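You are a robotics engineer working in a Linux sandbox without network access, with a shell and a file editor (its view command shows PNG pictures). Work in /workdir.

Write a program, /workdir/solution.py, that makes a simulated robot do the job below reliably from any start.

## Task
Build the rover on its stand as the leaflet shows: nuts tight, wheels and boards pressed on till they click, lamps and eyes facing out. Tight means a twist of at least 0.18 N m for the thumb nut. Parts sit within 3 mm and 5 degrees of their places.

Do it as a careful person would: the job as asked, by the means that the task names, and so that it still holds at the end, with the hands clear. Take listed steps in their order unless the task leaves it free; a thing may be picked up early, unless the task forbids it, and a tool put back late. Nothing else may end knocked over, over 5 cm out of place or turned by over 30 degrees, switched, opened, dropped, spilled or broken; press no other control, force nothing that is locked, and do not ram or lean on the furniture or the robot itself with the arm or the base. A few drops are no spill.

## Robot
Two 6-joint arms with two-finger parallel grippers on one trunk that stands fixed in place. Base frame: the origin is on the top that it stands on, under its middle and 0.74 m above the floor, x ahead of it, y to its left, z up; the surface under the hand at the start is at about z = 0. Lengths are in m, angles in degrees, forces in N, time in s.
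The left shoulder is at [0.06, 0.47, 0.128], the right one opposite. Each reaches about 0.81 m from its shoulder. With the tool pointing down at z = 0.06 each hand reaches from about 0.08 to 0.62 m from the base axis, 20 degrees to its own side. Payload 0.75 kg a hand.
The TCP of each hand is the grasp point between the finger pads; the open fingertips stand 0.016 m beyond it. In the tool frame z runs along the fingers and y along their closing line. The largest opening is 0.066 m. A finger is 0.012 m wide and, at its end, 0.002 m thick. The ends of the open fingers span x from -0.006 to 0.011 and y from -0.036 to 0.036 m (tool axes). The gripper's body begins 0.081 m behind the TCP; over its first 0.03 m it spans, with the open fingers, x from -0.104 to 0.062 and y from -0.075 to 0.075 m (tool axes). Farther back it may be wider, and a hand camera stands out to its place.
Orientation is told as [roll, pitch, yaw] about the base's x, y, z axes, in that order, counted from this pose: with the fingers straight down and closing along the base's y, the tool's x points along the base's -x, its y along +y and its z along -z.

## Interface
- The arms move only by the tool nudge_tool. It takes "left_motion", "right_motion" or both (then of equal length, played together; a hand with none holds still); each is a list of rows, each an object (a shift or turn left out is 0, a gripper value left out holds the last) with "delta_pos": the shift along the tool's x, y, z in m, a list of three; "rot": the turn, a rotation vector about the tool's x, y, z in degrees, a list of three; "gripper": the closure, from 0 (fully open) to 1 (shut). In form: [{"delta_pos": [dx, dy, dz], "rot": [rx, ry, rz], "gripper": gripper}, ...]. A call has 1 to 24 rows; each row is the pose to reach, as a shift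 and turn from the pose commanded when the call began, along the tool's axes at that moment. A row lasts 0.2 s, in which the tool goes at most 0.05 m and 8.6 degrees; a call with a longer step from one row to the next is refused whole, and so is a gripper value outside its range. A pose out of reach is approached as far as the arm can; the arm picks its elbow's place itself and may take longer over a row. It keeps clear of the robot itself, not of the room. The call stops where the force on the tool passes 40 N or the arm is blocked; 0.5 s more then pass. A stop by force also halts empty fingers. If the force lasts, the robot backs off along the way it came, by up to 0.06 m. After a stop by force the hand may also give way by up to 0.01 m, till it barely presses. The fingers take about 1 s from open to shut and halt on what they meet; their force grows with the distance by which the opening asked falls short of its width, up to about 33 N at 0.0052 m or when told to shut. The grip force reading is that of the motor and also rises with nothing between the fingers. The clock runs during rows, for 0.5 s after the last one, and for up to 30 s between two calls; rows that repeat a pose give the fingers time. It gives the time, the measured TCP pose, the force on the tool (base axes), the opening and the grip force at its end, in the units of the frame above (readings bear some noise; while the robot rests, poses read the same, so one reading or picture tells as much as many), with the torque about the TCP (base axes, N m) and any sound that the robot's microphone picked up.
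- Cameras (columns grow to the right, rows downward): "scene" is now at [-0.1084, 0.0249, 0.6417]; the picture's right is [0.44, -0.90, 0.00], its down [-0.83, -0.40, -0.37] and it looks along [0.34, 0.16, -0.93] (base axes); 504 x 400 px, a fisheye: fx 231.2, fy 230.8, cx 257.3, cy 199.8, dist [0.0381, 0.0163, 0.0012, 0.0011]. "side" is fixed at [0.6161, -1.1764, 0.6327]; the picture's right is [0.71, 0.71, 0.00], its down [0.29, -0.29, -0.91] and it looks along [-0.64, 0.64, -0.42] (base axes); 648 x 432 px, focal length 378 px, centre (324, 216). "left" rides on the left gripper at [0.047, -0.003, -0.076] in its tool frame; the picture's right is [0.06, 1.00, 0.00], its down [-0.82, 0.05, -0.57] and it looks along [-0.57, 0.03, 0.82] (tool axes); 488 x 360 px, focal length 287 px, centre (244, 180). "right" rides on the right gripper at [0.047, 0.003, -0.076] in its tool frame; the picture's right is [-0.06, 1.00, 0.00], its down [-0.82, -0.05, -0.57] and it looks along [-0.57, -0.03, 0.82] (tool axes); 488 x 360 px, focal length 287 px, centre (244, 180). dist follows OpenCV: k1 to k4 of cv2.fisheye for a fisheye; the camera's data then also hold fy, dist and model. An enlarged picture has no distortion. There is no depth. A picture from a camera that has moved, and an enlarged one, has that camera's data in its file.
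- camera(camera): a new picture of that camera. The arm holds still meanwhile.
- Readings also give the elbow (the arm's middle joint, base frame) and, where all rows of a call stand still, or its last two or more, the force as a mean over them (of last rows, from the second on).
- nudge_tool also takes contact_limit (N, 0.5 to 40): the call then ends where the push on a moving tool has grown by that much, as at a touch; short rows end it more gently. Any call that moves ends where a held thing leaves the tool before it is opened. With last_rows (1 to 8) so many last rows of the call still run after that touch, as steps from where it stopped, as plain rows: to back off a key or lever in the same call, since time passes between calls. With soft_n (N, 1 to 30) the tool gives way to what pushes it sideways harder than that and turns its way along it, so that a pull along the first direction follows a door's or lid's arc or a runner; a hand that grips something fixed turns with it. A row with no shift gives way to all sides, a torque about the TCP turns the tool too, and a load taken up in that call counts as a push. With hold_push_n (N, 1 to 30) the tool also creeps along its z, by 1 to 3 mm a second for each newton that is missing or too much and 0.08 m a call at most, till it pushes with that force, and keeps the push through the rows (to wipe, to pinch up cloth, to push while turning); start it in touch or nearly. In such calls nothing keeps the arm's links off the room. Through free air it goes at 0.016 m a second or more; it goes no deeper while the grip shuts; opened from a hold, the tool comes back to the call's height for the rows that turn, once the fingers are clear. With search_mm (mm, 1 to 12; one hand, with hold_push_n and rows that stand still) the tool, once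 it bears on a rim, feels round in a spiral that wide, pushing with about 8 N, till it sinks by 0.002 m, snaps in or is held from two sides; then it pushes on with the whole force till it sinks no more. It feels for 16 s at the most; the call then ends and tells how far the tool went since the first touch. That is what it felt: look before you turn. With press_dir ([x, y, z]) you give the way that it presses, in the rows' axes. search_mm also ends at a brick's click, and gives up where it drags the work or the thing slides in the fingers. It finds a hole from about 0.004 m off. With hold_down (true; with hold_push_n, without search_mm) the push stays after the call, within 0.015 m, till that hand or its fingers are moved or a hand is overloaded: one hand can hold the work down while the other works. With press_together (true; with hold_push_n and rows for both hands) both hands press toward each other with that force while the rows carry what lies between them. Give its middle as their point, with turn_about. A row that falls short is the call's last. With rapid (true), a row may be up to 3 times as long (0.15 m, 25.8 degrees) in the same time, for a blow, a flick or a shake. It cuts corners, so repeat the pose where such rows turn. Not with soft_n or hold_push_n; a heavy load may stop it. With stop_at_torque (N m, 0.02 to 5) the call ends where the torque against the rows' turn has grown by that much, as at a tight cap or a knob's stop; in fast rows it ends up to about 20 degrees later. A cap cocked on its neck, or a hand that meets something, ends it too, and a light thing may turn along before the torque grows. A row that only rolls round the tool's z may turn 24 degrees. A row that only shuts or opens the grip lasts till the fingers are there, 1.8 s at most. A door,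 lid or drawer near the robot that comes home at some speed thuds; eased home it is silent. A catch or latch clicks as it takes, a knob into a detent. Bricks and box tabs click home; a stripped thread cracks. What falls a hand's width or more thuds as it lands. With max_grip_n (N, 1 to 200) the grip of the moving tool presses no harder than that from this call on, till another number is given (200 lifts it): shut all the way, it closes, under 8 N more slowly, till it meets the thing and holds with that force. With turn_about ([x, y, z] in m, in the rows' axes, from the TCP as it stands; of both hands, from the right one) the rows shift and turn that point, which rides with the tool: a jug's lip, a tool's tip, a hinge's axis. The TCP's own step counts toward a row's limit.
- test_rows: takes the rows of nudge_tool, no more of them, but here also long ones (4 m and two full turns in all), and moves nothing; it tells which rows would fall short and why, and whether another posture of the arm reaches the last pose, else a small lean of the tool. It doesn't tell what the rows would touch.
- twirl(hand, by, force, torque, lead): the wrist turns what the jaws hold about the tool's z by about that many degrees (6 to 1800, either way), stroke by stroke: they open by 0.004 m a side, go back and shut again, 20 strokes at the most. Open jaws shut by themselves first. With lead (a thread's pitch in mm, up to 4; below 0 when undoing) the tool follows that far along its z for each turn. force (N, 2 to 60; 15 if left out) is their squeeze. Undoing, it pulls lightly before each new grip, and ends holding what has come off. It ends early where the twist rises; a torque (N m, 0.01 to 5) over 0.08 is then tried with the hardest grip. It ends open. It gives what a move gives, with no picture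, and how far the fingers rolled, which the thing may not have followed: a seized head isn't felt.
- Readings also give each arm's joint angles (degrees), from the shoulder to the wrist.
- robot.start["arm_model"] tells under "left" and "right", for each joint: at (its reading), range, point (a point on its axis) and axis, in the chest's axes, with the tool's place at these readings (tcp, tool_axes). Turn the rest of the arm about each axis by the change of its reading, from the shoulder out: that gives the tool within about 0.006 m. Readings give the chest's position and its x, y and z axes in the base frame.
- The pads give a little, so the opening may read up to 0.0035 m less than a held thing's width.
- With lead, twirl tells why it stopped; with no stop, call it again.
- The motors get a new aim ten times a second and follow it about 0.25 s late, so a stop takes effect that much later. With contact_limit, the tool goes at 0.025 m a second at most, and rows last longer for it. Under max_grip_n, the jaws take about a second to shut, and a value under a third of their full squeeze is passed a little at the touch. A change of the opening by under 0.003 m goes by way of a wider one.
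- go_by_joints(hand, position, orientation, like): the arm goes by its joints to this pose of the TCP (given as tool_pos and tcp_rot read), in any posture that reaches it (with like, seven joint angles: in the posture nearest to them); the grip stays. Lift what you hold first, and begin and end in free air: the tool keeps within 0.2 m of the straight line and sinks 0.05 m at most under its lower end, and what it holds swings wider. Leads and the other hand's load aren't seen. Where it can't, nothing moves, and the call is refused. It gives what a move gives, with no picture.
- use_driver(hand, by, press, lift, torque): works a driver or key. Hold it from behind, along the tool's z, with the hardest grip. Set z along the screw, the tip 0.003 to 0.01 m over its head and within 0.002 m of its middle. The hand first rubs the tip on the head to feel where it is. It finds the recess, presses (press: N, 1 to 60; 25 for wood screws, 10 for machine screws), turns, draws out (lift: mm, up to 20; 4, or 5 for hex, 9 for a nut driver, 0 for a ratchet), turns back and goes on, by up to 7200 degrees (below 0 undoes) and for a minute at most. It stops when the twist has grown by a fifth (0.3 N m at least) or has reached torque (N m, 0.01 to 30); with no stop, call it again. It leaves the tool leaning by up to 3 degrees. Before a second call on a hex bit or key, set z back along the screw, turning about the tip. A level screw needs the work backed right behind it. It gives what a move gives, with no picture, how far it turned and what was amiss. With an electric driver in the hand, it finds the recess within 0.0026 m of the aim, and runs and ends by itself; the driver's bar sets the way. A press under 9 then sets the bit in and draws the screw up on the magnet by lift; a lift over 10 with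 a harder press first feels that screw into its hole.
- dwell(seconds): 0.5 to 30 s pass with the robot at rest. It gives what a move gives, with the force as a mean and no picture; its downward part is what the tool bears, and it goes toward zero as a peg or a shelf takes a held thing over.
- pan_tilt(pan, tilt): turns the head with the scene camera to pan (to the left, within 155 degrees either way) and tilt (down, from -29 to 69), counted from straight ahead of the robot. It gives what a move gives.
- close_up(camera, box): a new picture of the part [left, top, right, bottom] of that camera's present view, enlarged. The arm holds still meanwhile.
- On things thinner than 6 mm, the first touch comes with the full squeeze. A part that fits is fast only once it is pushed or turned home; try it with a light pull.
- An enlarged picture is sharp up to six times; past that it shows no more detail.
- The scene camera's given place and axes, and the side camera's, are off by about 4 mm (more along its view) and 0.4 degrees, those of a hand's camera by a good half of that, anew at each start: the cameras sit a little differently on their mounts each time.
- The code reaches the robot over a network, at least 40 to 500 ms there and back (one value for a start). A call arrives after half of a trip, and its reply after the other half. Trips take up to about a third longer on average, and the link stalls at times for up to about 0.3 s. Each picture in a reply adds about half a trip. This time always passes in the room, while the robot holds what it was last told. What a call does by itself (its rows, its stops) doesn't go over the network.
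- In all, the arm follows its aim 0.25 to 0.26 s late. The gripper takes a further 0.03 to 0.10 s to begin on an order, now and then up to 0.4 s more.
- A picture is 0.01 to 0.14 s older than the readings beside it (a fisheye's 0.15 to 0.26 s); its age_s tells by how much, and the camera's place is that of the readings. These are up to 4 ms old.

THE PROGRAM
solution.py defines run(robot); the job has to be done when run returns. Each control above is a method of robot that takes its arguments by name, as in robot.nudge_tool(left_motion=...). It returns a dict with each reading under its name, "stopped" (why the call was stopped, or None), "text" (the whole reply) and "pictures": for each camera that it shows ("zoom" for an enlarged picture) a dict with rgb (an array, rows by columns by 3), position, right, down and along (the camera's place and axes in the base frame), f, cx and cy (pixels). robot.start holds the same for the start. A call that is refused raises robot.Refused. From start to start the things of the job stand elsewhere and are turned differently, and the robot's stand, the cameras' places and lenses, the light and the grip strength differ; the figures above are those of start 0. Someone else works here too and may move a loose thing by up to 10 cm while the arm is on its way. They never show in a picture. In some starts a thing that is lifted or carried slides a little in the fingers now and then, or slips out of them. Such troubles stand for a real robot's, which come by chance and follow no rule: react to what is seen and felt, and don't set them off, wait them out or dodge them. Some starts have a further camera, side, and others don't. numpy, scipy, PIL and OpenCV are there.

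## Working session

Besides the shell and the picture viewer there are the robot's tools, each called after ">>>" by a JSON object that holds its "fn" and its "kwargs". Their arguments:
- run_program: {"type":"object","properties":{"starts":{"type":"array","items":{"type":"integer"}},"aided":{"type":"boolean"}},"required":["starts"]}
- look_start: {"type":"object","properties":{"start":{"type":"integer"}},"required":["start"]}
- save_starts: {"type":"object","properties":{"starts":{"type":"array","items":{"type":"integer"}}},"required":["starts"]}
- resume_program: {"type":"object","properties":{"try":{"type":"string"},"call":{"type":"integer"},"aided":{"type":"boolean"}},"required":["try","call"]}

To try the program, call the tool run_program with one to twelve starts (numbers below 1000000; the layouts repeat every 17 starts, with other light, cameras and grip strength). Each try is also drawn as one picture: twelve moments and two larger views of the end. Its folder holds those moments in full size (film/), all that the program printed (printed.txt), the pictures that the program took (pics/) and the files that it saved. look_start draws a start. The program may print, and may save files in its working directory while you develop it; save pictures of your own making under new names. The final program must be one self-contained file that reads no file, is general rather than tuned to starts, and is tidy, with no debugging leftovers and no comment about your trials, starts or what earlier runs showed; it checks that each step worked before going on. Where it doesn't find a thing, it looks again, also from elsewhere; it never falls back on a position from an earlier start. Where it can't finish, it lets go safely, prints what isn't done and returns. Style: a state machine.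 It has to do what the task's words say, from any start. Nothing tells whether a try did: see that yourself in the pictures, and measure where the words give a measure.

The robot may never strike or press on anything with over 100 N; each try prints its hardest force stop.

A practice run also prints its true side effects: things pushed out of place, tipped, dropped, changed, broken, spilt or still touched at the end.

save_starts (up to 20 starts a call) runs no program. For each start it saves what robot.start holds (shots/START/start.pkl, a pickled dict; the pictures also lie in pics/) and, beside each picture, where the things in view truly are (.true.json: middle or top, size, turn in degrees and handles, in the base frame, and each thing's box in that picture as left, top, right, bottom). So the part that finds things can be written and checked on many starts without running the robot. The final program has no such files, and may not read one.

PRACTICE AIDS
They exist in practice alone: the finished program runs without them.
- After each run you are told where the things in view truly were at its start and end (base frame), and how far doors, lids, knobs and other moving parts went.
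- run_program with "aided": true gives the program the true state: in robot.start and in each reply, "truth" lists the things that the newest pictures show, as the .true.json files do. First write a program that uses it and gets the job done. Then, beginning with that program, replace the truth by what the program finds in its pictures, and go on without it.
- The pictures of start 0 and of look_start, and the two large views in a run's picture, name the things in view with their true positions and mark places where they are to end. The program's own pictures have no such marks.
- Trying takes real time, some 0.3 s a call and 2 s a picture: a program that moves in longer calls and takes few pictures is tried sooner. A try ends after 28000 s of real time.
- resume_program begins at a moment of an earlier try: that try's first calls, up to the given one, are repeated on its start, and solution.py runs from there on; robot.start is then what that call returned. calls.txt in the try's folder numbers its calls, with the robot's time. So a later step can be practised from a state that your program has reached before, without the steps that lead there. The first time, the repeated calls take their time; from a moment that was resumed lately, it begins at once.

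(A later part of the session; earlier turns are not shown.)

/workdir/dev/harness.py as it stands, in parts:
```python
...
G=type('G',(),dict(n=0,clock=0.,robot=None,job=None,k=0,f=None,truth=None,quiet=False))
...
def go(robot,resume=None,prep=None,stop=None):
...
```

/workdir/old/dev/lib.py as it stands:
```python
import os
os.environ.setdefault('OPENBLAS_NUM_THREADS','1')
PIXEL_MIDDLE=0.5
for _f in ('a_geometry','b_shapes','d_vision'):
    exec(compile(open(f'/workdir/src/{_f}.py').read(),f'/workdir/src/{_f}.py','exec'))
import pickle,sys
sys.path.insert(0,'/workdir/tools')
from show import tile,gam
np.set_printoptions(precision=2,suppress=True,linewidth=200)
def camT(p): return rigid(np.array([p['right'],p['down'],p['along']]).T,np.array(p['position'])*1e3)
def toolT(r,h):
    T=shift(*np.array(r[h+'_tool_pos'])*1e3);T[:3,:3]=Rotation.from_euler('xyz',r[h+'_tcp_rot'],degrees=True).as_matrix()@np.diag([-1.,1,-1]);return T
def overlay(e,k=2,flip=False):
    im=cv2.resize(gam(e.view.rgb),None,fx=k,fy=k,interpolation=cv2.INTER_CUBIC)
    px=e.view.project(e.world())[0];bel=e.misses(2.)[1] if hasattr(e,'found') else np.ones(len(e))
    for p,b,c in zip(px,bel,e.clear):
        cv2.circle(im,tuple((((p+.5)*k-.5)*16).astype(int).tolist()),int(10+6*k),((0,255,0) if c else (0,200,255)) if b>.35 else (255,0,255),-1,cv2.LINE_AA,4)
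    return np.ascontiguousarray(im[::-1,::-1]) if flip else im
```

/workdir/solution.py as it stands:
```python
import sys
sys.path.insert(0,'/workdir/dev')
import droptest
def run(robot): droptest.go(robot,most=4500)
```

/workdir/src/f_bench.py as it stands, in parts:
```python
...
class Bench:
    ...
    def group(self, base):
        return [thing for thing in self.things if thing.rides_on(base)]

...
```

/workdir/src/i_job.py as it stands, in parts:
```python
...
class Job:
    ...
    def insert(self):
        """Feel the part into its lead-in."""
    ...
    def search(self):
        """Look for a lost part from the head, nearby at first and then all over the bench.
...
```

```bash
cd /workdir && cat src/g_leaflet.py src/h_planner.py; cat dev/droptest.py; cat dev/harness.py
```

```text
# ---------------------------------------------------------------- the leaflet

@dataclass
class Grip:
    """A way to hold a part: the pads meet it at `point`, `width` apart, with the hand turned
    by `yaw`, leaning sideways by `bank`, and the fingertips `depth` beyond the point. Grips of low `cost` are
    preferred; `back_cost` is added when the hand is turned half round, so that its camera sees the other side."""

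    point: tuple
    yaw: float
    width: float
    depth: float
    cost: float = 0.0
    back_cost: float = 0.0
    bank: float = 0.0


@dataclass(eq=False)
class Step:
    """`part` goes to `seat` on `base`, along `way` in the base's axes. It first meets its
    lead-in `entry` before it is home; `finish` names the state that takes it from there."""

    part: str
    base: str
    seat: np.ndarray
    entry: float
    grips: tuple
    finish: str = 'lower'
    likes: tuple = (np.eye(4),)  # turns that leave the part as it is
    way: tuple = (0, 0, -1)
    presses: tuple = (5, 9, 13)  # how far beyond home the hand aims, which sets the force

    @property
    def is_round(self):
        return len(self.likes) > 2


EIGHTHS = tuple(turn(z=angle) for angle in range(0, 360, 45))
SPACER_LIKES = EIGHTHS + tuple(pivot(SPACER.middle, (180, 0, 0)) @ like for like in EIGHTHS)
WHEEL_LIKES = tuple(turn(y=angle) for angle in range(0, 360, 30))
MOTOR_GRIPS = (Grip((-1, 0, 16), 0, 18.8, 4.5), Grip((-0.15, 0, 14), 90, 63.5, 4.5, 6))
WHEEL_GRIPS = tuple(Grip((0, 0, 0), 90, 59.6, 9, bank=bank) for bank in (0, 15, -15, 30, -30))
SPACER_GRIPS = tuple(Grip((0, 0, 20), yaw, 15.9, 7) for yaw in (0, 45, 90, 135))
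BATTERY_GRIPS = (Grip((0, 0, 20), 90, 57.4, 5), Grip((0, 0, 26), 0, 33.6, 2.5, 3))
NUT_GRIPS = (Grip((-0.8, 0, 10), 0, 25.2, 4),)
COMPUTER_GRIPS = (Grip((0, 0, 8), 0, 29.6, 2.5), Grip((0, 0, 6), 90, 59.6, 3.5, 3))
GREEN_BOARD_GRIPS = (Grip((0, 0, 5), 0, 29.6, 3), Grip((0, 0, 6), 90, 60, 3, 3))
SMALL_BOARD_GRIPS = (Grip((0, 0, 6), 0, 21.7, 3.5), Grip((0, 0, 6), 90, 15.7, 3.5, 3))
BAR_GRIPS = (Grip((-1.5, 0, 13), 0, 51.6, 4, back_cost=1.5), Grip((0, 0, 13), 90, 6.3, 4, 3))
FINDER_GRIPS = (Grip((0, 0, 14), 0, 43.8, 5), Grip((-3.5, 12, 18), 90, 15, 3, 3))

LEAFLET = (
    Step('chassis', 'stand', shift(z=31), 8, (Grip((-8, 0, 12), 0, 41, 6),)),
    Step('right motor', 'chassis', shift(9, -30, 3), 15.2, MOTOR_GRIPS),
    Step('left motor', 'chassis', shift(9, 30, 3), 15.2, MOTOR_GRIPS),
    Step('right wheel', 'right motor', shift(-21, -27, 11.2), 7.3, WHEEL_GRIPS, 'press',
         WHEEL_LIKES, (0, 1, 0), (1.5, 3, 4.5)),
    Step('left wheel', 'left motor', shift(-21, 27, 11.2) @ turn(z=180), 7.3, WHEEL_GRIPS, 'press',
         WHEEL_LIKES, (0, -1, 0), (1.5, 3, 4.5)),
    Step('rear spacer', 'chassis', shift(54, 0, 3), 48, SPACER_GRIPS, likes=SPACER_LIKES),
    Step('front spacer', 'chassis', shift(-54, 0, 3), 48, SPACER_GRIPS, likes=SPACER_LIKES),
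    Step('battery', 'chassis', shift(z=3), 15.2, BATTERY_GRIPS, likes=EIGHTHS[::4]),
    Step('deck', 'chassis', shift(z=37.6), 13.5, (Grip((-5, 0, 4), 0, 59.8, 5),)),
    Step('rear nut', 'chassis', shift(54, 0, 40.6), 11, NUT_GRIPS, 'screw', EIGHTHS),
    Step('front nut', 'chassis', shift(-54, 0, 40.6), 11, NUT_GRIPS, 'screw', EIGHTHS),
    Step('computer', 'deck', shift(z=3.4), 5.4, COMPUTER_GRIPS, 'press'),
    Step('green board', 'computer', shift(-0.3, 0, 11), 4.3, GREEN_BOARD_GRIPS, 'press'),
    Step('purple board', 'green board', shift(18.3, 0, 9.8), 4.9, SMALL_BOARD_GRIPS, 'press', presses=(1.5, 4, 8)),
    Step('blue board', 'green board', shift(-17.7, 0, 9.8), 4.9, SMALL_BOARD_GRIPS, 'press', presses=(1.5, 4, 8)),
    Step('left light bar', 'deck', shift(0, 24.3, 3) @ turn(z=-90), 4.6, BAR_GRIPS),
    Step('right light bar', 'deck', shift(0, -24.3, 3) @ turn(z=90), 4.6, BAR_GRIPS),
    Step('range finder', 'deck', shift(-76, 0, 3), 6.7, FINDER_GRIPS),
)


# ---------------------------------------------------------------- planning

@dataclass
class Plan:
    """How a step is done: by which arm, with the hand at `hold` in the part's frame, after
    that frame is renamed by the turn `like`."""

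    step: Step
    arm: Arm
    width: float
    hold: np.ndarray
    like: np.ndarray

    def resembles(self, other):
        return self.arm is other.arm and norm(untwist(inv(self.hold) @ other.hold)) < 10


class Planner:
    """Finds an arm and a grip that take a part to its seat, or else to a better place.
    A grip that is twice among the `failed` plans is not tried again."""

    TAKING_GAP, LEAVING_GAP = 16.0, 7.0  # how much wider than a part the fingers stand

    def __init__(self, bench, step, arms=(), failed=()):
        self.bench, self.step, self.part = bench, step, bench.named[step.part]
        self.arms, self.failed, self.likes, self.answers = arms, failed, step.likes, {}

    def direct(self):
        """A plan that needs only one grip, with the hand about upright."""
        bench, step, part = self.bench, self.step, self.part
        if bench.is_entered(step):
            part.pose, self.likes = rigid(bench.seat(step)[:3, :3], part.pose[:3, 3]), step.likes[:1]
        return next(self.transfers(part.pose, [step], 32), None)

    def plan(self):
        relays = () if self.bench.is_entered(self.step) else self.relays()
        return self.direct() or next(chain(relays, self.transfers(self.part.pose, [self.step], 55)), None)

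    def holds(self):
        """Each cost, width and hold. A steep hold takes the part at half height."""
        for grip, spin, tilt in product(self.step.grips, (0, 180), np.arange(-180, 180, 7.5)):
            steep = abs(tilt) > 32
            point = (*grip.point[:2], self.part.shape.middle[2]) if steep else grip.point
            for rank, depth in enumerate((grip.depth, 0, -2.5) if steep else [grip.depth]):
                hold = shift(*point) @ turn(z=grip.yaw + spin) @ turn(x=grip.bank) @ turn(y=tilt) @ shift(z=-depth)
                yield grip.cost + grip.back_cost * bool(spin) + 2 * rank, grip.width, hold

    def transfers(self, pose, steps, most_lean):
        """The plans that work for any of these steps from a pose, the easiest first."""
        def effort(hand):
            return lean(hand) / 10 + abs(heading(hand)) / 90

        seats, options = np.array([self.bench.seat(step) for step in steps]), []
        for like, (cost, width, hold) in product(self.likes, list(self.holds())):
            first = pose @ like @ hold
            if lean(first) < most_lean:
                cost += effort(first) + lean(like) / 30
                for index in np.flatnonzero(seats[:, 2] @ hold[:, 2] > np.cos(np.radians(most_lean))):
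                    last = seats[index] @ hold
                    options.append((cost + effort(last) + norm((last - first)[:2, 3]) / 100, steps[index], width, hold, like))
        options = sorted(options, key=itemgetter(0))[:6000]
        for arm in sorted(self.arms, key=lambda arm: arm.distance(pose)):
            plans = (Plan(step, arm, *grasp) for _, step, *grasp in options)
            yield from (plan for plan in plans if self.works(plan, pose))

    def works(self, plan, pose):
        arm, step = plan.arm, plan.step
        first, last = pose @ plan.like @ plan.hold, self.bench.seat(step) @ plan.hold
        before = shift(*self.bench.way(step) * -(step.entry + 4)) @ last
        hands = (first, last) if self.bench.way(step)[2] < -0.5 else (first, last, before)
        return ((step.finish != 'screw' or lean(plan.hold) < 1)
                and sum(plan.resembles(other) for other in self.failed) < 2
                and all(self.ask(Arm.reaches, arm, hand) for hand in (first, shift(z=22) @ first, last, before))
                and all(self.ask(self.has_room, arm, hand, plan.width + gap)
                        for hand in (first, last) for gap in (self.LEAVING_GAP, 2))
                and (step is self.step or self.helps(step))
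                and all(self.ask(Arm.clears_body, arm, hand) for hand in hands))

    def ask(self, question, arm, hand, *more):
        """Ask a question about a hand's pose only once."""
        key = question, arm, tuple((hand * [100, 100, 100, 2]).round().ravel()), more
        if key not in self.answers:
            self.answers[key] = question(arm, hand, *more)
        return self.answers[key]

    def has_room(self, arm, hand, opening):
        return self.bench.room(arm, hand, min(Arm.OPEN, opening), self.part) > 0.7

    def helps(self, relay):
        """Whether a relay sets the part more upright, or where it can be taken to its seat."""
        if relay not in self.answers:
            self.answers[relay] = self.askew(self.part.pose) > 25 or any(self.transfers(self.bench.seat(relay), [self.step], 32))
        return self.answers[relay]

    def askew(self, pose):
        return min(lean(pose @ like) for like in self.likes)

    def relays(self):
        """The plans that set the part down to take it anew: where it was packed, or on free ground."""
        bench, part = self.bench, self.part
        rests = [rest for rest in part.shape.resting_poses() if lean(rest) < max(25, self.askew(part.pose) - 45)]
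        spots = [part.middle[:2], *product((110, 170, 230), range(-240, 241, 60))]
        poses = [shift(*spot, bench.ground(spot)) @ turn(z=angle) @ rest
                 for spot, rest, angle in product(spots, rests, range(0, 360, 45))]
        poses = [bench.packed(part), *(pose for pose in poses if bench.is_free(part, pose))]
        yield from self.transfers(part.pose, [self.setting_down(pose) for pose in poses], 55 if self.askew(part.pose) > 25 else 32)

    def setting_down(self, pose):
        site = self.bench.site_near(pose[:3, 3])
        return replace(self.step, base=site.name, seat=inv(site.pose) @ pose, entry=8, finish='lower', way=(0, 0, -1))
# drops every part once just after it is lifted; nuts are only set on. A part that isn't recovered is skipped.
import harness
from lib import *
def go(robot,which='.',most=5200):
    rng=np.random.default_rng();dropped=set();bring=Job.bring
    for s in LEAFLET:
        if s.finish=='screw': s.seat[2,3]+=6.2;s.entry=5;s.finish='lower'
    def b(J):
        if J.part.name not in dropped and re.search(which,J.part.name):
            dropped.add(J.part.name);a=J.arm;a.move(a.leaned(shift(z=rng.uniform(15,55))@a.hand.pose))
            up=a.leaned(shift(*rng.normal(0,8,2),45)@a.hand.pose)
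            a.grip(min(66,a.opening+7));a.move(up);a.grip(0);raise Stopped('test drop')
        return bring(J)
    Job.bring=b
    def stop(J):
        if J.state=='choose' and J.setbacks>5 and J.todo:
            harness.say('!! trouble SKIPPED',J.part.name);name=J.part.name;J.setbacks,J.failed,J.lost,J.searches=0,[],False,0
            gone={name}
            for s in LEAFLET:
                if s.base in gone or ('spacer' in name and s.part=='deck'): gone.add(s.part)
            J.todo=[s for s in J.todo if s.part not in gone];J.reviewed=True
        return harness.G.clock>most
    harness.go(robot,stop=stop)
# development wrapper: logs states, moves and fits; saves overlays and checkpoints for resume_program
import lib,traceback
from lib import *
G=type('G',(),dict(n=0,clock=0.,robot=None,job=None,k=0,f=None,truth=None,quiet=False))
def say(*a):
    if G.f is None: G.f=open('log.txt','a')
    print(f'{G.n:4d} {G.clock:6.0f}',*[' '.join(str(x).split()) for x in a],file=G.f,flush=True)
SKIP=('left_','right_','clock','chest','head pan','left joints','right joints','truth')
def wrapper(): return W
class Wrap:
    def __reduce__(s): return (wrapper,())
    def __getattr__(s,n):
        if n.startswith('__'): raise AttributeError(n)
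        if n in('start','Refused'): return getattr(G.robot,n)
        def f(**k):
            G.n+=1
            try: r=getattr(G.robot,n)(**k)
            except G.robot.Refused as e: say('!! refused',n,e);raise
            G.clock=r.get('clock',G.clock)
            if r.get('truth'): G.truth=r['truth']
            if n not in('camera','close_up','test_rows') or 'heard' in r['text']:
                t=[l for l in r['text'].split('\n') if l and not l.startswith(SKIP) and l!='every row is in reach']
                if t: say('  >>',n,' | '.join(t)[:600])
            return r
        return f
W=Wrap()
def hook(cls,name,after):
    old=getattr(cls,name)
    def new(self,*a,**k):
        if G.job is None: return old(self,*a,**k)
        pre=after(self,None,a,k,True);r=old(self,*a,**k);after(self,(r,pre),a,k,False);return r
    setattr(cls,name,new)
def h_locate(B,r,a,k,before):
    views,bodies,mover=a[:3]
    if before: return mover.local
    fit,first=r;J=G.job;G.k+=1;extra=''
    if G.quiet: return
    if J.todo and J.plan and bodies==[J.part]:
        P=J.part;e=untwist(inv(J.seat())@P.pose);extra=f'| seat {e.round(1)}' if norm(e[:3])<100 else ''
        if P.rides_on(J.arm.hand): extra+=f' hold {untwist(inv(J.arm.hand.pose)@P.pose@J.plan.hold).round(1)}'
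    say(f'  fit#{G.k}',mover.name,untwist(inv(first)@mover.local).round(1),'m %.2f/%d'%fit.match(),extra)
    for i,v in enumerate(views):
        if not hasattr(v,'im'): v.im=gam(v.rgb);v.file=f'ov/{G.n-len(views)+1+i:04d}_{J.todo[0].part.replace(" ","-") if J.todo else "end"}_{J.state}.jpg'
    for e in fit.edges:
        for p,b in zip(e.view.project(e.world())[0],e.misses(2.)[1]):
            cv2.circle(e.view.im,tuple((p*16).astype(int).tolist()),11,((0,255,0) if len(bodies)>1 else (0,220,255)) if b>.35 else (255,0,255),-1,cv2.LINE_AA,4)
    for v in views: cv2.imwrite(v.file,v.im[:,:,::-1] if v.camera.rides_on(B.head) else v.im[::-1,::-1,::-1],[1,92])
def h_move(A,r,a,k,before):
    if not before: say('  move',A.side[0],'to',a[0][:3,3].round(),'miss',untwist(inv(a[0])@A.hand.pose).round(1),'F',np.round(A.reply[A.side+'_ft_force']))
def h_wiggle(A,r,a,k,before):
    if before: return A.hand.pose
    say('  wiggle',a[2],'went',untwist(inv(r[1])@A.hand.pose).round(1),'F',np.round(A.reply[A.side+'_ft_force']))
def h_grip(A,r,a,k,before):
    if before: return A.hand.pose
    say('  grip',a[0],'->',round(A.opening,1),A.reply[A.side+'_finger_force'],'went',untwist(inv(r[1])@A.hand.pose).round(1))
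def h_cand(B,r,a,k,before):
    G.quiet=before
    if before: return time.time()
    part,views=a[:2];keep=part.pose
    say('  candidates %.0fs'%(time.time()-r[1]),*[f'{s:.2f} {carry(p,part.shape.middle).round()} {untwist(p)[3:].round()};' for s,p in r[0][:4]])
    pickle.dump((G.job,a),open(f'raw/cand{G.n:04d}.pk','wb'))
    im=gam(views[0].rgb)
    for (s,p),c in zip(r[0],((0,255,0),(0,220,255),(255,0,255))):
        part.pose=p;e=Edges(views[0],[part],[part],3)
        for q in e.pixels: cv2.circle(im,tuple((q*16).astype(int).tolist()),8,c,-1,cv2.LINE_AA,4)
    part.pose=keep;cv2.imwrite(f'ov/{G.n:04d}_cand.jpg',im[:,:,::-1])
hook(Bench,'candidates',h_cand)
_roll=Arm.roll
def roll(a,w,opening,**k):
    try: _roll(a,w,opening,**k)
    finally:
        J=G.job;say('  roll','%.1f'%a.joints[5],'lag',(a.aim-a.joints)[5].round(2),'axis',(carry(a.hand.pose,[2.9,0,0])-J.seat()[:3,3]).round(1),'T',a.reply[a.side+'_wrist_torque'][2],round(a.twist(),2),round(a.opening,1))
Arm.roll=roll
def _ti(s,*a):
    Exception.__init__(s,*a);say('!! trouble',type(s).__name__,*a)
Trouble.__init__=_ti
def h_refind(B,r,a,k,before):
    if not before: say("  refind",a[0].name,a[0].pose[:3,3].round(1),round(heading(a[0].pose),1))
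hook(Bench,'refind',h_refind)
hook(Bench,'locate',h_locate);hook(Arm,'move',h_move);hook(Arm,'travel',h_move);hook(Arm,'wiggle',h_wiggle);hook(Arm,'grip',h_grip)
def setstate(J,s):
    J.__dict__['state']=s
    if G.job is not J: return
    say('==',s,J.todo[0].part if J.todo else '',f'{J.arm.side[0]} yaw {heading(J.part.pose@J.plan.hold):.0f}>{heading(J.seat()@J.plan.hold):.0f} tilt {lean(J.plan.hold):.0f} w {J.plan.width} {J.plan.step.finish if J.is_final() else J.seat()[:3,3].round()}' if s=='approach' else '')
    pickle.dump(J,open(f'ck/{G.n:04d}.pkl','wb'))
    if G.stop and G.stop(J): raise SystemError('stop')
Job.state=property(lambda J:J.__dict__['state'],setstate)
_views=Bench.views
def views(B,arm,*a,**k):
    V=_views(B,arm,*a,**k)
    pickle.dump((arm.side,[(cv2.imencode('.png',v.rgb)[1],v.f,v.centre,v.camera.local) for v in V],{b.name:(b.parent and b.parent.name,b.local) for b in B.things+[arm.pads]},arm.hand.pose,arm.opening,arm.calibration.doubt(arm.joints),G.job.state,G.job.todo and G.job.todo[0].part,G.truth,arm.site and arm.site.name,arm.joints,arm.calibration.state),open(f'raw/{G.n:04d}.pkl','wb'))
    return V
Bench.views=views
SH={}
for nm,(sh,ps) in PACKING.items(): SH[nm]=sh;SH.update({k:v[0] for k,v in ps.items()})
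def getshape(k): return SH.get(k)
Shape.__reduce__=lambda s:(getshape,(next((k for k,v in SH.items() if v is s),None),))
def go(robot,resume=None,prep=None,stop=None):
    G.robot=robot;G.stop=stop;t0=time.time()
    for d in('ov','ck','raw'): os.makedirs(d,exist_ok=True)
    if resume:
        J=pickle.load(open(resume,'rb'));G.n=int(resume[-8:-4]);F=Bench(W,J.arms);J.bench.stand.shape=F.stand.shape;J.bench.table.shape=F.table.shape
        fin=J.plan and J.todo and J.is_final();J.todo=[t if t.finish=='squeeze' else s for t in J.todo for s in LEAFLET if s.part==t.part]
        if fin: J.plan.step=J.todo[0]
        for a in J.arms:
            a.hand.shape=GRIPPER_BODY
            for f,s in zip(a.fingers,(1,-1)): f.shape=finger_shape(s)
    else: J=Job(W)
    G.job=J
    try:
        if prep: prep(J)
        J.run()
    except Exception as e:
        say('!!',repr(e));G.f.write(traceback.format_exc())
        try:
            W.dwell(seconds=2);r=W.camera(camera='scene');pickle.dump((r,W.camera(camera=J.arm.side)),open('end.pkl','wb'))
        except Exception: pass
        print('FAILED',J.state,J.todo and J.todo[0].part,repr(e))
    print(f'real {time.time()-t0:.0f} left {len(J.todo)}')
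```

```bash
cd /workdir && cat tools/stub.py && cat > tools/mixstub.py <<'E'
import sys,os,re
sys.path.insert(0,'/workdir/dev')
import harness,droptest
def run(robot):
    s=int(re.search(r'start(\d+)',os.getcwd()).group(1))
    if s<17: droptest.go(robot,most=4000)
    else: harness.go(robot,stop=lambda J: harness.G.clock>2900 or J.setbacks>6)
E
cp tools/mixstub.py solution.py; df -h /workdir | tail -1; du -sh runs; ls runs | tail -20; nproc; free -g
```

```text
import sys
sys.path.insert(0,'/workdir/dev')
import harness
def run(robot): harness.go(robot,stop=lambda J:harness.G.clock>2700 or J.setbacks>5)
/dev/vda        252G   24G   58G  30% /
22G	runs
023_start9
024_start1
024_start10
024_start13
024_start14
024_start15
024_start17
024_start19
024_start20
024_start4
024_start6
025_start6
026_start13
027_start13
028_start6
mock_start1
mock_start10
mock_start2
mock_start3
mock_start6
2
               total        used        free      shared  buff/cache   available
Mem:               3           0           2           0           1           3
Swap:              0           0           0
```

>>> {"fn": "run_program", "kwargs": {"starts": [2,3,5,7,21,23,25,26,28,29,32,33], "aided": true}}

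```text
start 2: the program ran to its end; ended at 393 s after 202 calls; force stops 4, the hardest at 51 N; side effects: none; picture: runs/029_start2/film.png
truly, at the start (base frame, m): build stand middle [0.192, 0.02, 0.02], turned -79.0 degrees; rover chassis middle [0.194, 0.277, 0.04], turned -86.0 degrees; battery pack middle [0.05, 0.285, 0.019], turned -86.0 degrees; rover deck middle [0.199, 0.174, 0.019], turned -86.0 degrees; range finder middle [0.075, -0.316, 0.018], turned -93.0 degrees; drive motor middle [0.235, -0.271, 0.015], turned -3.0 degrees; deck spacer middle [0.031, 0.205, 0.021], turned -86.0 degrees; light bar middle [0.032, -0.214, 0.013], turned 177.0 degrees; drive motor middle [0.238, -0.209, 0.015], turned -3.0 degrees; deck spacer middle [0.034, 0.153, 0.021], turned -86.0 degrees; light bar middle [0.028, -0.304, 0.013], turned 177.0 degrees; drive wheel middle [0.142, -0.336, 0.034], turned -3.0 degrees; drive wheel middle [0.232, -0.34, 0.034], turned -3.0 degrees; thumb nut middle [0.079, 0.209, 0.011], turned -86.0 degrees; thumb nut middle [0.082, 0.157, 0.011], turned -86.0 degrees; computer module middle [0.151, -0.195, 0.012], turned -93.0 degrees
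truly, at the end (base frame, m): build stand middle [0.192, 0.02, 0.02], turned -79.0 degrees; rover chassis middle [0.195, 0.267, 0.04], turned -91.0 degrees; battery pack middle [0.049, 0.284, 0.019], turned -86.0 degrees; rover deck middle [0.198, 0.173, 0.019], turned -86.0 degrees; range finder middle [0.075, -0.316, 0.018], turned -93.0 degrees; drive motor middle [0.235, -0.271, 0.015], turned -3.0 degrees; deck spacer middle [0.03, 0.205, 0.021], turned -86.0 degrees; light bar middle [0.032, -0.214, 0.013], turned 177.0 degrees; drive motor middle [0.238, -0.209, 0.015], turned -3.0 degrees; deck spacer middle [0.033, 0.153, 0.021], turned -86.0 degrees; light bar middle [0.028, -0.304, 0.013], turned 177.0 degrees; drive wheel middle [0.142, -0.336, 0.034], turned -3.0 degrees; drive wheel middle [0.232, -0.34, 0.034], turned -3.0 degrees; thumb nut middle [0.078, 0.208, 0.011], turned -86.0 degrees; thumb nut middle [0.081, 0.156, 0.011], turned -86.0 degrees; computer module middle [0.151, -0.195, 0.012], turned -93.0 degrees
The rover is built.
real 717 left 0

start 3: the program ran to its end; ended at 1734 s after 963 calls; force stops 0; side effects: none; picture: runs/029_start3/film.png
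truly, at the start (base frame, m): build stand middle [0.153, -0.048, 0.02], turned -97.0 degrees; rover chassis middle [0.193, 0.282, 0.04], turned -91.0 degrees; battery pack middle [0.051, 0.301, 0.019], turned -91.0 degrees; rover deck middle [0.19, 0.179, 0.019], turned -91.0 degrees; range finder middle [0.061, -0.33, 0.018], turned -93.0 degrees; drive motor middle [0.223, -0.286, 0.015], turned -3.0 degrees; deck spacer middle [0.025, 0.224, 0.021], turned -91.0 degrees; light bar middle [0.02, -0.227, 0.013], turned 177.0 degrees; drive motor middle [0.226, -0.225, 0.015], turned -3.0 degrees; deck spacer middle [0.024, 0.172, 0.021], turned -91.0 degrees; light bar middle [0.014, -0.317, 0.013], turned 177.0 degrees; drive wheel middle [0.128, -0.35, 0.034], turned -3.0 degrees; drive wheel middle [0.218, -0.356, 0.034], turned -3.0 degrees; thumb nut middle [0.073, 0.223, 0.011], turned -91.0 degrees; thumb nut middle [0.072, 0.171, 0.011], turned -91.0 degrees; computer module middle [0.139, -0.21, 0.012], turned -93.0 degrees
truly, at the end (base frame, m): build stand middle [0.153, -0.047, 0.02], turned -97.0 degrees; rover chassis middle [0.156, -0.048, 0.049], turned -97.0 degrees; battery pack middle [0.057, 0.305, 0.019], turned -91.0 degrees; rover deck middle [0.19, 0.18, 0.019], turned -92.0 degrees; range finder middle [0.061, -0.331, 0.018], turned -94.0 degrees; drive motor middle [0.167, -0.013, 0.045], turned -7.0 degrees; deck spacer middle [0.007, 0.203, 0.011], turned 14.0 degrees; light bar middle [0.019, -0.228, 0.013], turned 177.0 degrees; drive motor middle [0.158, -0.085, 0.045], turned -7.0 degrees; deck spacer middle [0.207, -0.055, 0.051], turned -90.0 degrees; light bar middle [0.014, -0.318, 0.013], turned 176.0 degrees; drive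 wheel middle [0.148, 0.006, 0.045], turned -7.0 degrees; drive wheel middle [0.135, -0.099, 0.045], turned -7.0 degrees; thumb nut middle [0.099, -0.041, 0.085], turned -97.0 degrees; thumb nut middle [0.207, -0.055, 0.085], turned -96.0 degrees; computer module middle [0.138, -0.211, 0.012], turned -93.0 degrees
The rover is built.
real 2959 left 0

start 5: the program ran to its end; ended at 581 s after 354 calls; force stops 2, the hardest at 42 N; side effects: none; picture: runs/029_start5/film.png
truly, at the start (base frame, m): build stand middle [0.199, 0.023, 0.02], turned -101.0 degrees; rover chassis middle [0.168, 0.283, 0.04], turned -91.0 degrees; battery pack middle [0.025, 0.304, 0.019], turned -91.0 degrees; rover deck middle [0.164, 0.18, 0.019], turned -91.0 degrees; range finder middle [0.078, -0.324, 0.018], turned -89.0 degrees; drive motor middle [0.235, -0.268, 0.015], turned 1.0 degrees; deck spacer middle [-0.001, 0.226, 0.021], turned -91.0 degrees; light bar middle [0.028, -0.225, 0.013], turned -179.0 degrees; drive motor middle [0.234, -0.206, 0.015], turned 1.0 degrees; deck spacer middle [-0.002, 0.174, 0.021], turned -91.0 degrees; light bar middle [0.03, -0.315, 0.013], turned -179.0 degrees; drive wheel middle [0.146, -0.339, 0.034], turned 1.0 degrees; drive wheel middle [0.236, -0.338, 0.034], turned 1.0 degrees; thumb nut middle [0.047, 0.225, 0.011], turned -91.0 degrees; thumb nut middle [0.046, 0.173, 0.011], turned -91.0 degrees; computer module middle [0.145, -0.198, 0.012], turned -89.0 degrees
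truly, at the end (base frame, m): build stand middle [0.199, 0.023, 0.02], turned -101.0 degrees; rover chassis middle [0.179, 0.28, 0.04], turned -90.0 degrees; battery pack middle [0.027, 0.302, 0.019], turned -92.0 degrees; rover deck middle [0.166, 0.179, 0.019], turned -92.0 degrees; range finder middle [0.078, -0.324, 0.018], turned -89.0 degrees; drive motor middle [0.235, -0.268, 0.015], turned 1.0 degrees; deck spacer middle [0.001, 0.225, 0.021], turned -92.0 degrees; light bar middle [0.028, -0.225, 0.013], turned -179.0 degrees; drive motor middle [0.234, -0.206, 0.015], turned 1.0 degrees; deck spacer middle [0.0, 0.173, 0.021], turned -92.0 degrees; light bar middle [0.03, -0.315, 0.013], turned -179.0 degrees; drive wheel middle [0.146, -0.339, 0.034], turned 1.0 degrees; drive wheel middle [0.236, -0.338, 0.034], turned 1.0 degrees; thumb nut middle [0.049, 0.224, 0.011], turned -92.0 degrees; thumb nut middle [0.048, 0.172, 0.011], turned -92.0 degrees; computer module middle [0.145, -0.198, 0.012], turned -89.0 degrees
The rover is built.
real 1074 left 0

start 7: the program ran to its end; ended at 2532 s after 1771 calls; force stops 0; side effects: none; picture: runs/029_start7/film.png
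truly, at the start (base frame, m): build stand middle [0.188, -0.049, 0.02], turned -98.0 degrees; rover chassis middle [0.173, 0.282, 0.04], turned -92.0 degrees; battery pack middle [0.031, 0.304, 0.019], turned -92.0 degrees; rover deck middle [0.168, 0.179, 0.019], turned -92.0 degrees; range finder middle [0.087, -0.326, 0.018], turned -89.0 degrees; drive motor middle [0.244, -0.27, 0.015], turned 1.0 degrees; deck spacer middle [0.004, 0.227, 0.021], turned -92.0 degrees; light bar middle [0.037, -0.228, 0.013], turned -179.0 degrees; drive motor middle [0.243, -0.208, 0.015], turned 1.0 degrees; deck spacer middle [0.002, 0.175, 0.021], turned -92.0 degrees; light bar middle [0.039, -0.318, 0.013], turned -179.0 degrees; drive wheel middle [0.155, -0.341, 0.034], turned 1.0 degrees; drive wheel middle [0.245, -0.34, 0.034], turned 1.0 degrees; thumb nut middle [0.052, 0.225, 0.011], turned -92.0 degrees; thumb nut middle [0.05, 0.173, 0.011], turned -92.0 degrees; computer module middle [0.155, -0.201, 0.012], turned -89.0 degrees
truly, at the end (base frame, m): build stand middle [0.188, -0.049, 0.02], turned -98.0 degrees; rover chassis middle [0.194, 0.019, 0.033], turned 79.0 degrees; battery pack middle [0.188, -0.047, 0.045], turned -99.0 degrees; rover deck middle [0.168, 0.179, 0.019], turned -93.0 degrees; range finder middle [0.087, -0.326, 0.018], turned -89.0 degrees; drive motor middle [0.207, 0.051, 0.021], turned -8.0 degrees; deck spacer middle [0.04, -0.03, 0.007], turned 46.0 degrees; light bar middle [0.037, -0.228, 0.013], turned -179.0 degrees; drive motor middle [0.19, -0.015, 0.047], turned -8.0 degrees; deck spacer middle [0.279, 0.032, 0.007], turned -46.0 degrees; light bar middle [0.04, -0.318, 0.013], turned -179.0 degrees; drive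 wheel middle [0.155, -0.341, 0.034], turned 1.0 degrees; drive wheel middle [0.246, -0.34, 0.034], turned 1.0 degrees; thumb nut middle [0.301, -0.046, 0.012], turned -92.0 degrees; computer module middle [0.155, -0.201, 0.012], turned -89.0 degrees; driver shield middle [0.156, -0.268, 0.012], turned -89.0 degrees
The rover is built.
real 4476 left 0

start 21: the program ran to its end; ended at 1504 s after 1305 calls; force stops 0; side effects: none; picture: runs/029_start21/film.png
truly, at the start (base frame, m): build stand middle [0.157, -0.038, 0.02], turned -59.0 degrees; rover chassis middle [0.168, 0.292, 0.04], turned -85.0 degrees; battery pack middle [0.024, 0.296, 0.019], turned -85.0 degrees; rover deck middle [0.176, 0.19, 0.019], turned -85.0 degrees; range finder middle [0.068, -0.327, 0.018], turned -84.0 degrees; drive motor middle [0.221, -0.26, 0.015], turned 6.0 degrees; deck spacer middle [0.007, 0.216, 0.021], turned -85.0 degrees; light bar middle [0.012, -0.232, 0.013], turned -174.0 degrees; drive motor middle [0.215, -0.198, 0.015], turned 6.0 degrees; deck spacer middle [0.012, 0.164, 0.021], turned -85.0 degrees; light bar middle [0.02, -0.322, 0.013], turned -174.0 degrees; drive wheel middle [0.138, -0.337, 0.034], turned 6.0 degrees; drive wheel middle [0.227, -0.329, 0.034], turned 6.0 degrees; thumb nut middle [0.055, 0.221, 0.011], turned -85.0 degrees; thumb nut middle [0.059, 0.169, 0.011], turned -85.0 degrees; computer module middle [0.127, -0.197, 0.012], turned -84.0 degrees
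truly, at the end (base frame, m): build stand middle [0.157, -0.037, 0.02], turned -60.0 degrees; rover chassis middle [0.16, -0.035, 0.049], turned -60.0 degrees; battery pack middle [0.157, -0.037, 0.049], turned -60.0 degrees; rover deck middle [0.151, -0.041, 0.073], turned -60.0 degrees; range finder middle [0.088, -0.077, 0.085], turned -60.0 degrees; drive motor middle [0.147, -0.001, 0.045], turned 30.0 degrees; light bar middle [0.144, -0.017, 0.08], turned 120.0 degrees; drive motor middle [0.183, -0.064, 0.045], turned 31.0 degrees; light bar middle [0.169, -0.059, 0.08], turned -60.0 degrees; drive wheel middle [0.12, 0.003, 0.045], turned 30.0 degrees; drive wheel middle [0.174, -0.089, 0.045], turned 31.0 degrees; thumb nut middle [0.11, -0.064, 0.079], turned -88.0 degrees; thumb nut middle [0.203, -0.01, 0.079], turned -90.0 degrees; computer module middle [0.157, -0.037, 0.08], turned -59.0 degrees; driver shield middle [0.157, -0.037, 0.091], turned -60.0 degrees; tilt module middle [0.141, -0.047, 0.099], turned -59.0 degrees
The rover is built.
real 2722 left 0

start 23: the program ran to its end; ended at 1232 s after 1102 calls; force stops 0; side effects: none; picture: runs/029_start23/film.png
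truly, at the start (base frame, m): build stand middle [0.159, 0.02, 0.02], turned -71.0 degrees; rover chassis middle [0.193, 0.276, 0.04], turned -88.0 degrees; battery pack middle [0.049, 0.287, 0.019], turned -88.0 degrees; rover deck middle [0.195, 0.173, 0.019], turned -88.0 degrees; range finder middle [0.057, -0.309, 0.018], turned -99.0 degrees; drive motor middle [0.222, -0.283, 0.015], turned -9.0 degrees; deck spacer middle [0.028, 0.209, 0.021], turned -88.0 degrees; light bar middle [0.026, -0.202, 0.013], turned 171.0 degrees; drive motor middle [0.232, -0.222, 0.015], turned -9.0 degrees; deck spacer middle [0.03, 0.157, 0.021], turned -88.0 degrees; light bar middle [0.011, -0.291, 0.013], turned 171.0 degrees; drive wheel middle [0.121, -0.336, 0.034], turned -9.0 degrees; drive wheel middle [0.21, -0.351, 0.034], turned -9.0 degrees; thumb nut middle [0.076, 0.21, 0.011], turned -88.0 degrees; thumb nut middle [0.078, 0.159, 0.011], turned -88.0 degrees; computer module middle [0.146, -0.198, 0.012], turned -99.0 degrees
truly, at the end (base frame, m): build stand middle [0.159, 0.02, 0.02], turned -71.0 degrees; rover chassis middle [0.162, 0.021, 0.049], turned -71.0 degrees; battery pack middle [0.159, 0.019, 0.049], turned -71.0 degrees; rover deck middle [0.152, 0.018, 0.073], turned -71.0 degrees; range finder middle [0.083, -0.006, 0.085], turned -72.0 degrees; drive motor middle [0.156, 0.057, 0.045], turned 19.0 degrees; light bar middle [0.151, 0.043, 0.08], turned 109.0 degrees; drive motor middle [0.179, -0.012, 0.045], turned 20.0 degrees; light bar middle [0.166, -0.003, 0.08], turned -71.0 degrees; drive wheel middle [0.13, 0.066, 0.045], turned 19.0 degrees; drive wheel middle [0.165, -0.034, 0.045], turned 20.0 degrees; thumb nut middle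 [0.108, 0.002, 0.079], turned -162.0 degrees; thumb nut middle [0.21, 0.037, 0.079], turned -104.0 degrees; computer module middle [0.158, 0.02, 0.08], turned -71.0 degrees; driver shield middle [0.158, 0.02, 0.091], turned -71.0 degrees; tilt module middle [0.141, 0.014, 0.099], turned -71.0 degrees
The rover is built.
real 2422 left 0

start 25: the program ran to its end; ended at 1497 s after 1349 calls; force stops 0; side effects: none; picture: runs/029_start25/film.png
truly, at the start (base frame, m): build stand middle [0.196, 0.0, 0.02], turned -75.0 degrees; rover chassis middle [0.195, 0.277, 0.04], turned -95.0 degrees; battery pack middle [0.054, 0.307, 0.019], turned -95.0 degrees; rover deck middle [0.184, 0.174, 0.019], turned -95.0 degrees; range finder middle [0.079, -0.333, 0.018], turned -93.0 degrees; drive motor middle [0.24, -0.288, 0.015], turned -3.0 degrees; deck spacer middle [0.023, 0.232, 0.021], turned -95.0 degrees; light bar middle [0.036, -0.23, 0.013], turned 177.0 degrees; drive motor middle [0.243, -0.226, 0.015], turned -3.0 degrees; deck spacer middle [0.018, 0.18, 0.021], turned -95.0 degrees; light bar middle [0.032, -0.32, 0.013], turned 177.0 degrees; drive wheel middle [0.146, -0.353, 0.034], turned -3.0 degrees; drive wheel middle [0.235, -0.358, 0.034], turned -3.0 degrees; thumb nut middle [0.071, 0.227, 0.011], turned -95.0 degrees; thumb nut middle [0.066, 0.175, 0.011], turned -95.0 degrees; computer module middle [0.155, -0.212, 0.012], turned -93.0 degrees
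truly, at the end (base frame, m): build stand middle [0.196, 0.0, 0.02], turned -75.0 degrees; rover chassis middle [0.199, 0.0, 0.049], turned -75.0 degrees; battery pack middle [0.196, -0.001, 0.049], turned -75.0 degrees; rover deck middle [0.19, -0.002, 0.073], turned -75.0 degrees; range finder middle [0.119, -0.02, 0.085], turned -75.0 degrees; drive motor middle [0.196, 0.037, 0.045], turned 15.0 degrees; light bar middle [0.19, 0.024, 0.08], turned 105.0 degrees; drive motor middle [0.214, -0.033, 0.045], turned 15.0 degrees; light bar middle [0.203, -0.023, 0.08], turned -76.0 degrees; drive wheel middle [0.171, 0.048, 0.045], turned 15.0 degrees; drive wheel middle [0.199, -0.055, 0.045], turned 15.0 degrees; thumb nut middle [0.144, -0.014, 0.079], turned -107.0 degrees; thumb nut middle [0.248, 0.013, 0.079], turned -107.0 degrees; computer module middle [0.197, 0.0, 0.08], turned -75.0 degrees; driver shield middle [0.197, 0.0, 0.091], turned -75.0 degrees; tilt module middle [0.179, -0.004, 0.099], turned -75.0 degrees
The rover is built.
real 2875 left 0

start 26: the program ran to its end; ended at 1295 s after 1190 calls; force stops 0; side effects: none; picture: runs/029_start26/film.png
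truly, at the start (base frame, m): build stand middle [0.198, 0.017, 0.02], turned -102.0 degrees; rover chassis middle [0.179, 0.304, 0.04], turned -86.0 degrees; battery pack middle [0.035, 0.312, 0.019], turned -86.0 degrees; rover deck middle [0.184, 0.201, 0.019], turned -86.0 degrees; range finder middle [0.064, -0.326, 0.018], turned -94.0 degrees; drive motor middle [0.225, -0.284, 0.015], turned -4.0 degrees; deck spacer middle [0.016, 0.232, 0.021], turned -86.0 degrees; light bar middle [0.023, -0.223, 0.013], turned 176.0 degrees; drive motor middle [0.229, -0.222, 0.015], turned -4.0 degrees; deck spacer middle [0.02, 0.18, 0.021], turned -86.0 degrees; light bar middle [0.017, -0.312, 0.013], turned 176.0 degrees; drive wheel middle [0.13, -0.347, 0.034], turned -4.0 degrees; drive wheel middle [0.22, -0.353, 0.034], turned -4.0 degrees; thumb nut middle [0.064, 0.235, 0.011], turned -86.0 degrees; thumb nut middle [0.068, 0.183, 0.011], turned -86.0 degrees; computer module middle [0.142, -0.206, 0.012], turned -94.0 degrees
truly, at the end (base frame, m): build stand middle [0.197, 0.016, 0.02], turned -102.0 degrees; rover chassis middle [0.2, 0.015, 0.049], turned -101.0 degrees; battery pack middle [0.197, 0.016, 0.049], turned 78.0 degrees; rover deck middle [0.191, 0.017, 0.073], turned -102.0 degrees; range finder middle [0.12, 0.032, 0.085], turned -102.0 degrees; drive motor middle [0.213, 0.05, 0.045], turned -11.0 degrees; deck spacer middle [0.145, 0.027, 0.051], turned -101.0 degrees; light bar middle [0.202, 0.039, 0.08], turned 78.0 degrees; drive motor middle [0.199, -0.022, 0.045], turned -11.0 degrees; deck spacer middle [0.25, 0.005, 0.051], turned -101.0 degrees; light bar middle [0.192, -0.008, 0.08], turned -102.0 degrees; drive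 wheel middle [0.196, 0.07, 0.045], turned -11.0 degrees; drive wheel middle [0.175, -0.034, 0.045], turned -11.0 degrees; thumb nut middle [0.145, 0.026, 0.079], turned -129.0 degrees; thumb nut middle [0.25, 0.005, 0.079], turned -133.0 degrees; computer module middle [0.198, 0.016, 0.08], turned -102.0 degrees
The rover is built.
real 2417 left 0

start 28: the program ran to its end; ended at 1200 s after 1143 calls; force stops 0; side effects: none; picture: runs/029_start28/film.png
truly, at the start (base frame, m): build stand middle [0.161, -0.036, 0.02], turned -72.0 degrees; rover chassis middle [0.191, 0.3, 0.04], turned -87.0 degrees; battery pack middle [0.047, 0.308, 0.019], turned -87.0 degrees; rover deck middle [0.196, 0.197, 0.019], turned -87.0 degrees; range finder middle [0.056, -0.325, 0.018], turned -95.0 degrees; drive motor middle [0.218, -0.288, 0.015], turned -5.0 degrees; deck spacer middle [0.028, 0.229, 0.021], turned -87.0 degrees; light bar middle [0.017, -0.221, 0.013], turned 175.0 degrees; drive motor middle [0.224, -0.226, 0.015], turned -5.0 degrees; deck spacer middle [0.031, 0.177, 0.021], turned -87.0 degrees; light bar middle [0.009, -0.311, 0.013], turned 175.0 degrees; drive wheel middle [0.122, -0.348, 0.034], turned -5.0 degrees; drive wheel middle [0.211, -0.357, 0.034], turned -5.0 degrees; thumb nut middle [0.076, 0.232, 0.011], turned -87.0 degrees; thumb nut middle [0.079, 0.18, 0.011], turned -87.0 degrees; computer module middle [0.137, -0.208, 0.012], turned -95.0 degrees
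truly, at the end (base frame, m): build stand middle [0.161, -0.036, 0.02], turned -72.0 degrees; rover chassis middle [0.164, -0.035, 0.049], turned -72.0 degrees; battery pack middle [0.162, -0.037, 0.049], turned -72.0 degrees; rover deck middle [0.155, -0.039, 0.073], turned -73.0 degrees; range finder middle [0.085, -0.06, 0.085], turned -73.0 degrees; drive motor middle [0.159, 0.001, 0.045], turned 18.0 degrees; light bar middle [0.153, -0.014, 0.08], turned 108.0 degrees; drive motor middle [0.181, -0.068, 0.045], turned 18.0 degrees; deck spacer middle [0.213, -0.02, 0.051], turned -72.0 degrees; light bar middle [0.168, -0.06, 0.08], turned -73.0 degrees; drive wheel middle [0.134, 0.011, 0.045], turned 18.0 degrees; drive wheel middle [0.166, -0.09, 0.045], turned 18.0 degrees; thumb nut middle [0.11, -0.052, 0.079], turned -105.0 degrees; thumb nut middle [0.213, -0.02, 0.079], turned -104.0 degrees; computer module middle [0.161, -0.037, 0.08], turned -73.0 degrees; driver shield middle [0.161, -0.037, 0.091], turned -73.0 degrees
The rover is built.
real 2219 left 0

start 29: the program ran to its end; ended at 1723 s after 1564 calls; force stops 0; side effects: none; picture: runs/029_start29/film.png
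truly, at the start (base frame, m): build stand middle [0.18, 0.004, 0.02], turned -97.0 degrees; rover chassis middle [0.19, 0.305, 0.04], turned -85.0 degrees; battery pack middle [0.046, 0.308, 0.019], turned -85.0 degrees; rover deck middle [0.199, 0.202, 0.019], turned -85.0 degrees; range finder middle [0.082, -0.329, 0.018], turned -93.0 degrees; drive motor middle [0.244, -0.286, 0.015], turned -3.0 degrees; deck spacer middle [0.03, 0.228, 0.021], turned -85.0 degrees; light bar middle [0.041, -0.226, 0.013], turned 177.0 degrees; drive motor middle [0.247, -0.224, 0.015], turned -3.0 degrees; deck spacer middle [0.035, 0.176, 0.021], turned -85.0 degrees; light bar middle [0.036, -0.316, 0.013], turned 177.0 degrees; drive wheel middle [0.149, -0.349, 0.034], turned -3.0 degrees; drive wheel middle [0.239, -0.355, 0.034], turned -3.0 degrees; thumb nut middle [0.078, 0.233, 0.011], turned -85.0 degrees; thumb nut middle [0.083, 0.181, 0.011], turned -85.0 degrees; computer module middle [0.16, -0.209, 0.012], turned -93.0 degrees
truly, at the end (base frame, m): build stand middle [0.18, 0.004, 0.02], turned -98.0 degrees; rover chassis middle [0.183, 0.004, 0.049], turned -98.0 degrees; battery pack middle [0.18, 0.004, 0.049], turned 82.0 degrees; rover deck middle [0.175, 0.006, 0.073], turned -98.0 degrees; range finder middle [0.102, 0.016, 0.085], turned -97.0 degrees; drive motor middle [0.194, 0.039, 0.045], turned -8.0 degrees; light bar middle [0.184, 0.029, 0.08], turned 82.0 degrees; drive motor middle [0.184, -0.033, 0.045], turned -7.0 degrees; drive wheel middle [0.176, 0.059, 0.045], turned -8.0 degrees; drive wheel middle [0.161, -0.047, 0.045], turned -7.0 degrees; thumb nut middle [0.127, 0.012, 0.079], turned -128.0 degrees; thumb nut middle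 [0.234, -0.003, 0.079], turned -129.0 degrees; computer module middle [0.181, 0.005, 0.08], turned -98.0 degrees; driver shield middle [0.181, 0.005, 0.091], turned -98.0 degrees; tilt module middle [0.163, 0.007, 0.099], turned -98.0 degrees; radio module middle [0.199, 0.002, 0.099], turned -98.0 degrees
The rover is built.
real 3266 left 0

start 32: the program ran to its end; ended at 1207 s after 1122 calls; force stops 0; side effects: none; picture: runs/029_start32/film.png
truly, at the start (base frame, m): build stand middle [0.175, -0.045, 0.02], turned -86.0 degrees; rover chassis middle [0.176, 0.29, 0.04], turned -82.0 degrees; battery pack middle [0.032, 0.287, 0.019], turned -82.0 degrees; rover deck middle [0.189, 0.187, 0.019], turned -82.0 degrees; range finder middle [0.07, -0.308, 0.018], turned -92.0 degrees; drive motor middle [0.23, -0.26, 0.015], turned -2.0 degrees; deck spacer middle [0.019, 0.206, 0.021], turned -82.0 degrees; light bar middle [0.025, -0.207, 0.013], turned 178.0 degrees; drive motor middle [0.231, -0.198, 0.015], turned -2.0 degrees; deck spacer middle [0.026, 0.155, 0.021], turned -82.0 degrees; light bar middle [0.022, -0.297, 0.013], turned 178.0 degrees; drive wheel middle [0.137, -0.327, 0.034], turned -2.0 degrees; drive wheel middle [0.227, -0.33, 0.034], turned -2.0 degrees; thumb nut middle [0.067, 0.213, 0.011], turned -82.0 degrees; thumb nut middle [0.074, 0.161, 0.011], turned -82.0 degrees; computer module middle [0.144, -0.186, 0.012], turned -92.0 degrees
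truly, at the end (base frame, m): build stand middle [0.175, -0.045, 0.02], turned -86.0 degrees; rover chassis middle [0.178, -0.045, 0.049], turned -87.0 degrees; battery pack middle [0.175, -0.046, 0.049], turned -87.0 degrees; rover deck middle [0.168, -0.046, 0.073], turned -87.0 degrees; range finder middle [0.096, -0.05, 0.085], turned -87.0 degrees; drive motor middle [0.182, -0.008, 0.045], turned 4.0 degrees; light bar middle [0.173, -0.021, 0.08], turned 93.0 degrees; drive motor middle [0.186, -0.081, 0.045], turned 4.0 degrees; light bar middle [0.176, -0.07, 0.08], turned -87.0 degrees; drive wheel middle [0.159, 0.007, 0.045], turned 4.0 degrees; drive wheel middle [0.166, -0.099, 0.045], turned 4.0 degrees; thumb nut middle [0.121, -0.048, 0.079], turned -117.0 degrees; thumb nut middle [0.229, -0.042, 0.079], turned -116.0 degrees; computer module middle [0.175, -0.046, 0.08], turned -87.0 degrees; driver shield middle [0.175, -0.046, 0.091], turned -87.0 degrees; tilt module middle [0.157, -0.046, 0.099], turned -87.0 degrees
The rover is built.
real 2246 left 0

start 33: the program ran to its end; ended at 1382 s after 1275 calls; force stops 0; side effects: none; picture: runs/029_start33/film.png
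truly, at the start (base frame, m): build stand middle [0.144, -0.021, 0.02], turned -101.0 degrees; rover chassis middle [0.177, 0.288, 0.04], turned -80.0 degrees; battery pack middle [0.033, 0.28, 0.019], turned -80.0 degrees; rover deck middle [0.193, 0.186, 0.019], turned -80.0 degrees; range finder middle [0.061, -0.316, 0.018], turned -97.0 degrees; drive motor middle [0.225, -0.284, 0.015], turned -7.0 degrees; deck spacer middle [0.023, 0.199, 0.021], turned -80.0 degrees; light bar middle [0.026, -0.211, 0.013], turned 173.0 degrees; drive motor middle [0.232, -0.222, 0.015], turned -7.0 degrees; deck spacer middle [0.032, 0.148, 0.021], turned -80.0 degrees; light bar middle [0.015, -0.301, 0.013], turned 173.0 degrees; drive wheel middle [0.126, -0.341, 0.034], turned -7.0 degrees; drive wheel middle [0.215, -0.353, 0.034], turned -7.0 degrees; thumb nut middle [0.07, 0.207, 0.011], turned -80.0 degrees; thumb nut middle [0.079, 0.156, 0.011], turned -80.0 degrees; computer module middle [0.146, -0.202, 0.012], turned -97.0 degrees
truly, at the end (base frame, m): build stand middle [0.144, -0.021, 0.02], turned -101.0 degrees; rover chassis middle [0.147, -0.022, 0.049], turned -101.0 degrees; battery pack middle [0.144, -0.022, 0.049], turned 79.0 degrees; rover deck middle [0.138, -0.02, 0.073], turned -102.0 degrees; range finder middle [0.066, -0.006, 0.085], turned -102.0 degrees; drive motor middle [0.161, 0.012, 0.045], turned -12.0 degrees; light bar middle [0.149, 0.002, 0.08], turned 78.0 degrees; drive motor middle [0.146, -0.059, 0.045], turned -11.0 degrees; light bar middle [0.14, -0.046, 0.08], turned -102.0 degrees; drive wheel middle [0.144, 0.033, 0.045], turned -12.0 degrees; drive wheel middle [0.122, -0.072, 0.045], turned -11.0 degrees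; thumb nut middle [0.092, -0.011, 0.079], turned -172.0 degrees; thumb nut middle [0.197, -0.032, 0.079], turned -133.0 degrees; computer module middle [0.144, -0.022, 0.08], turned -102.0 degrees; driver shield middle [0.144, -0.022, 0.091], turned -102.0 degrees; tilt module middle [0.127, -0.018, 0.099], turned -102.0 degrees
The rover is built.
real 2582 left 0
```

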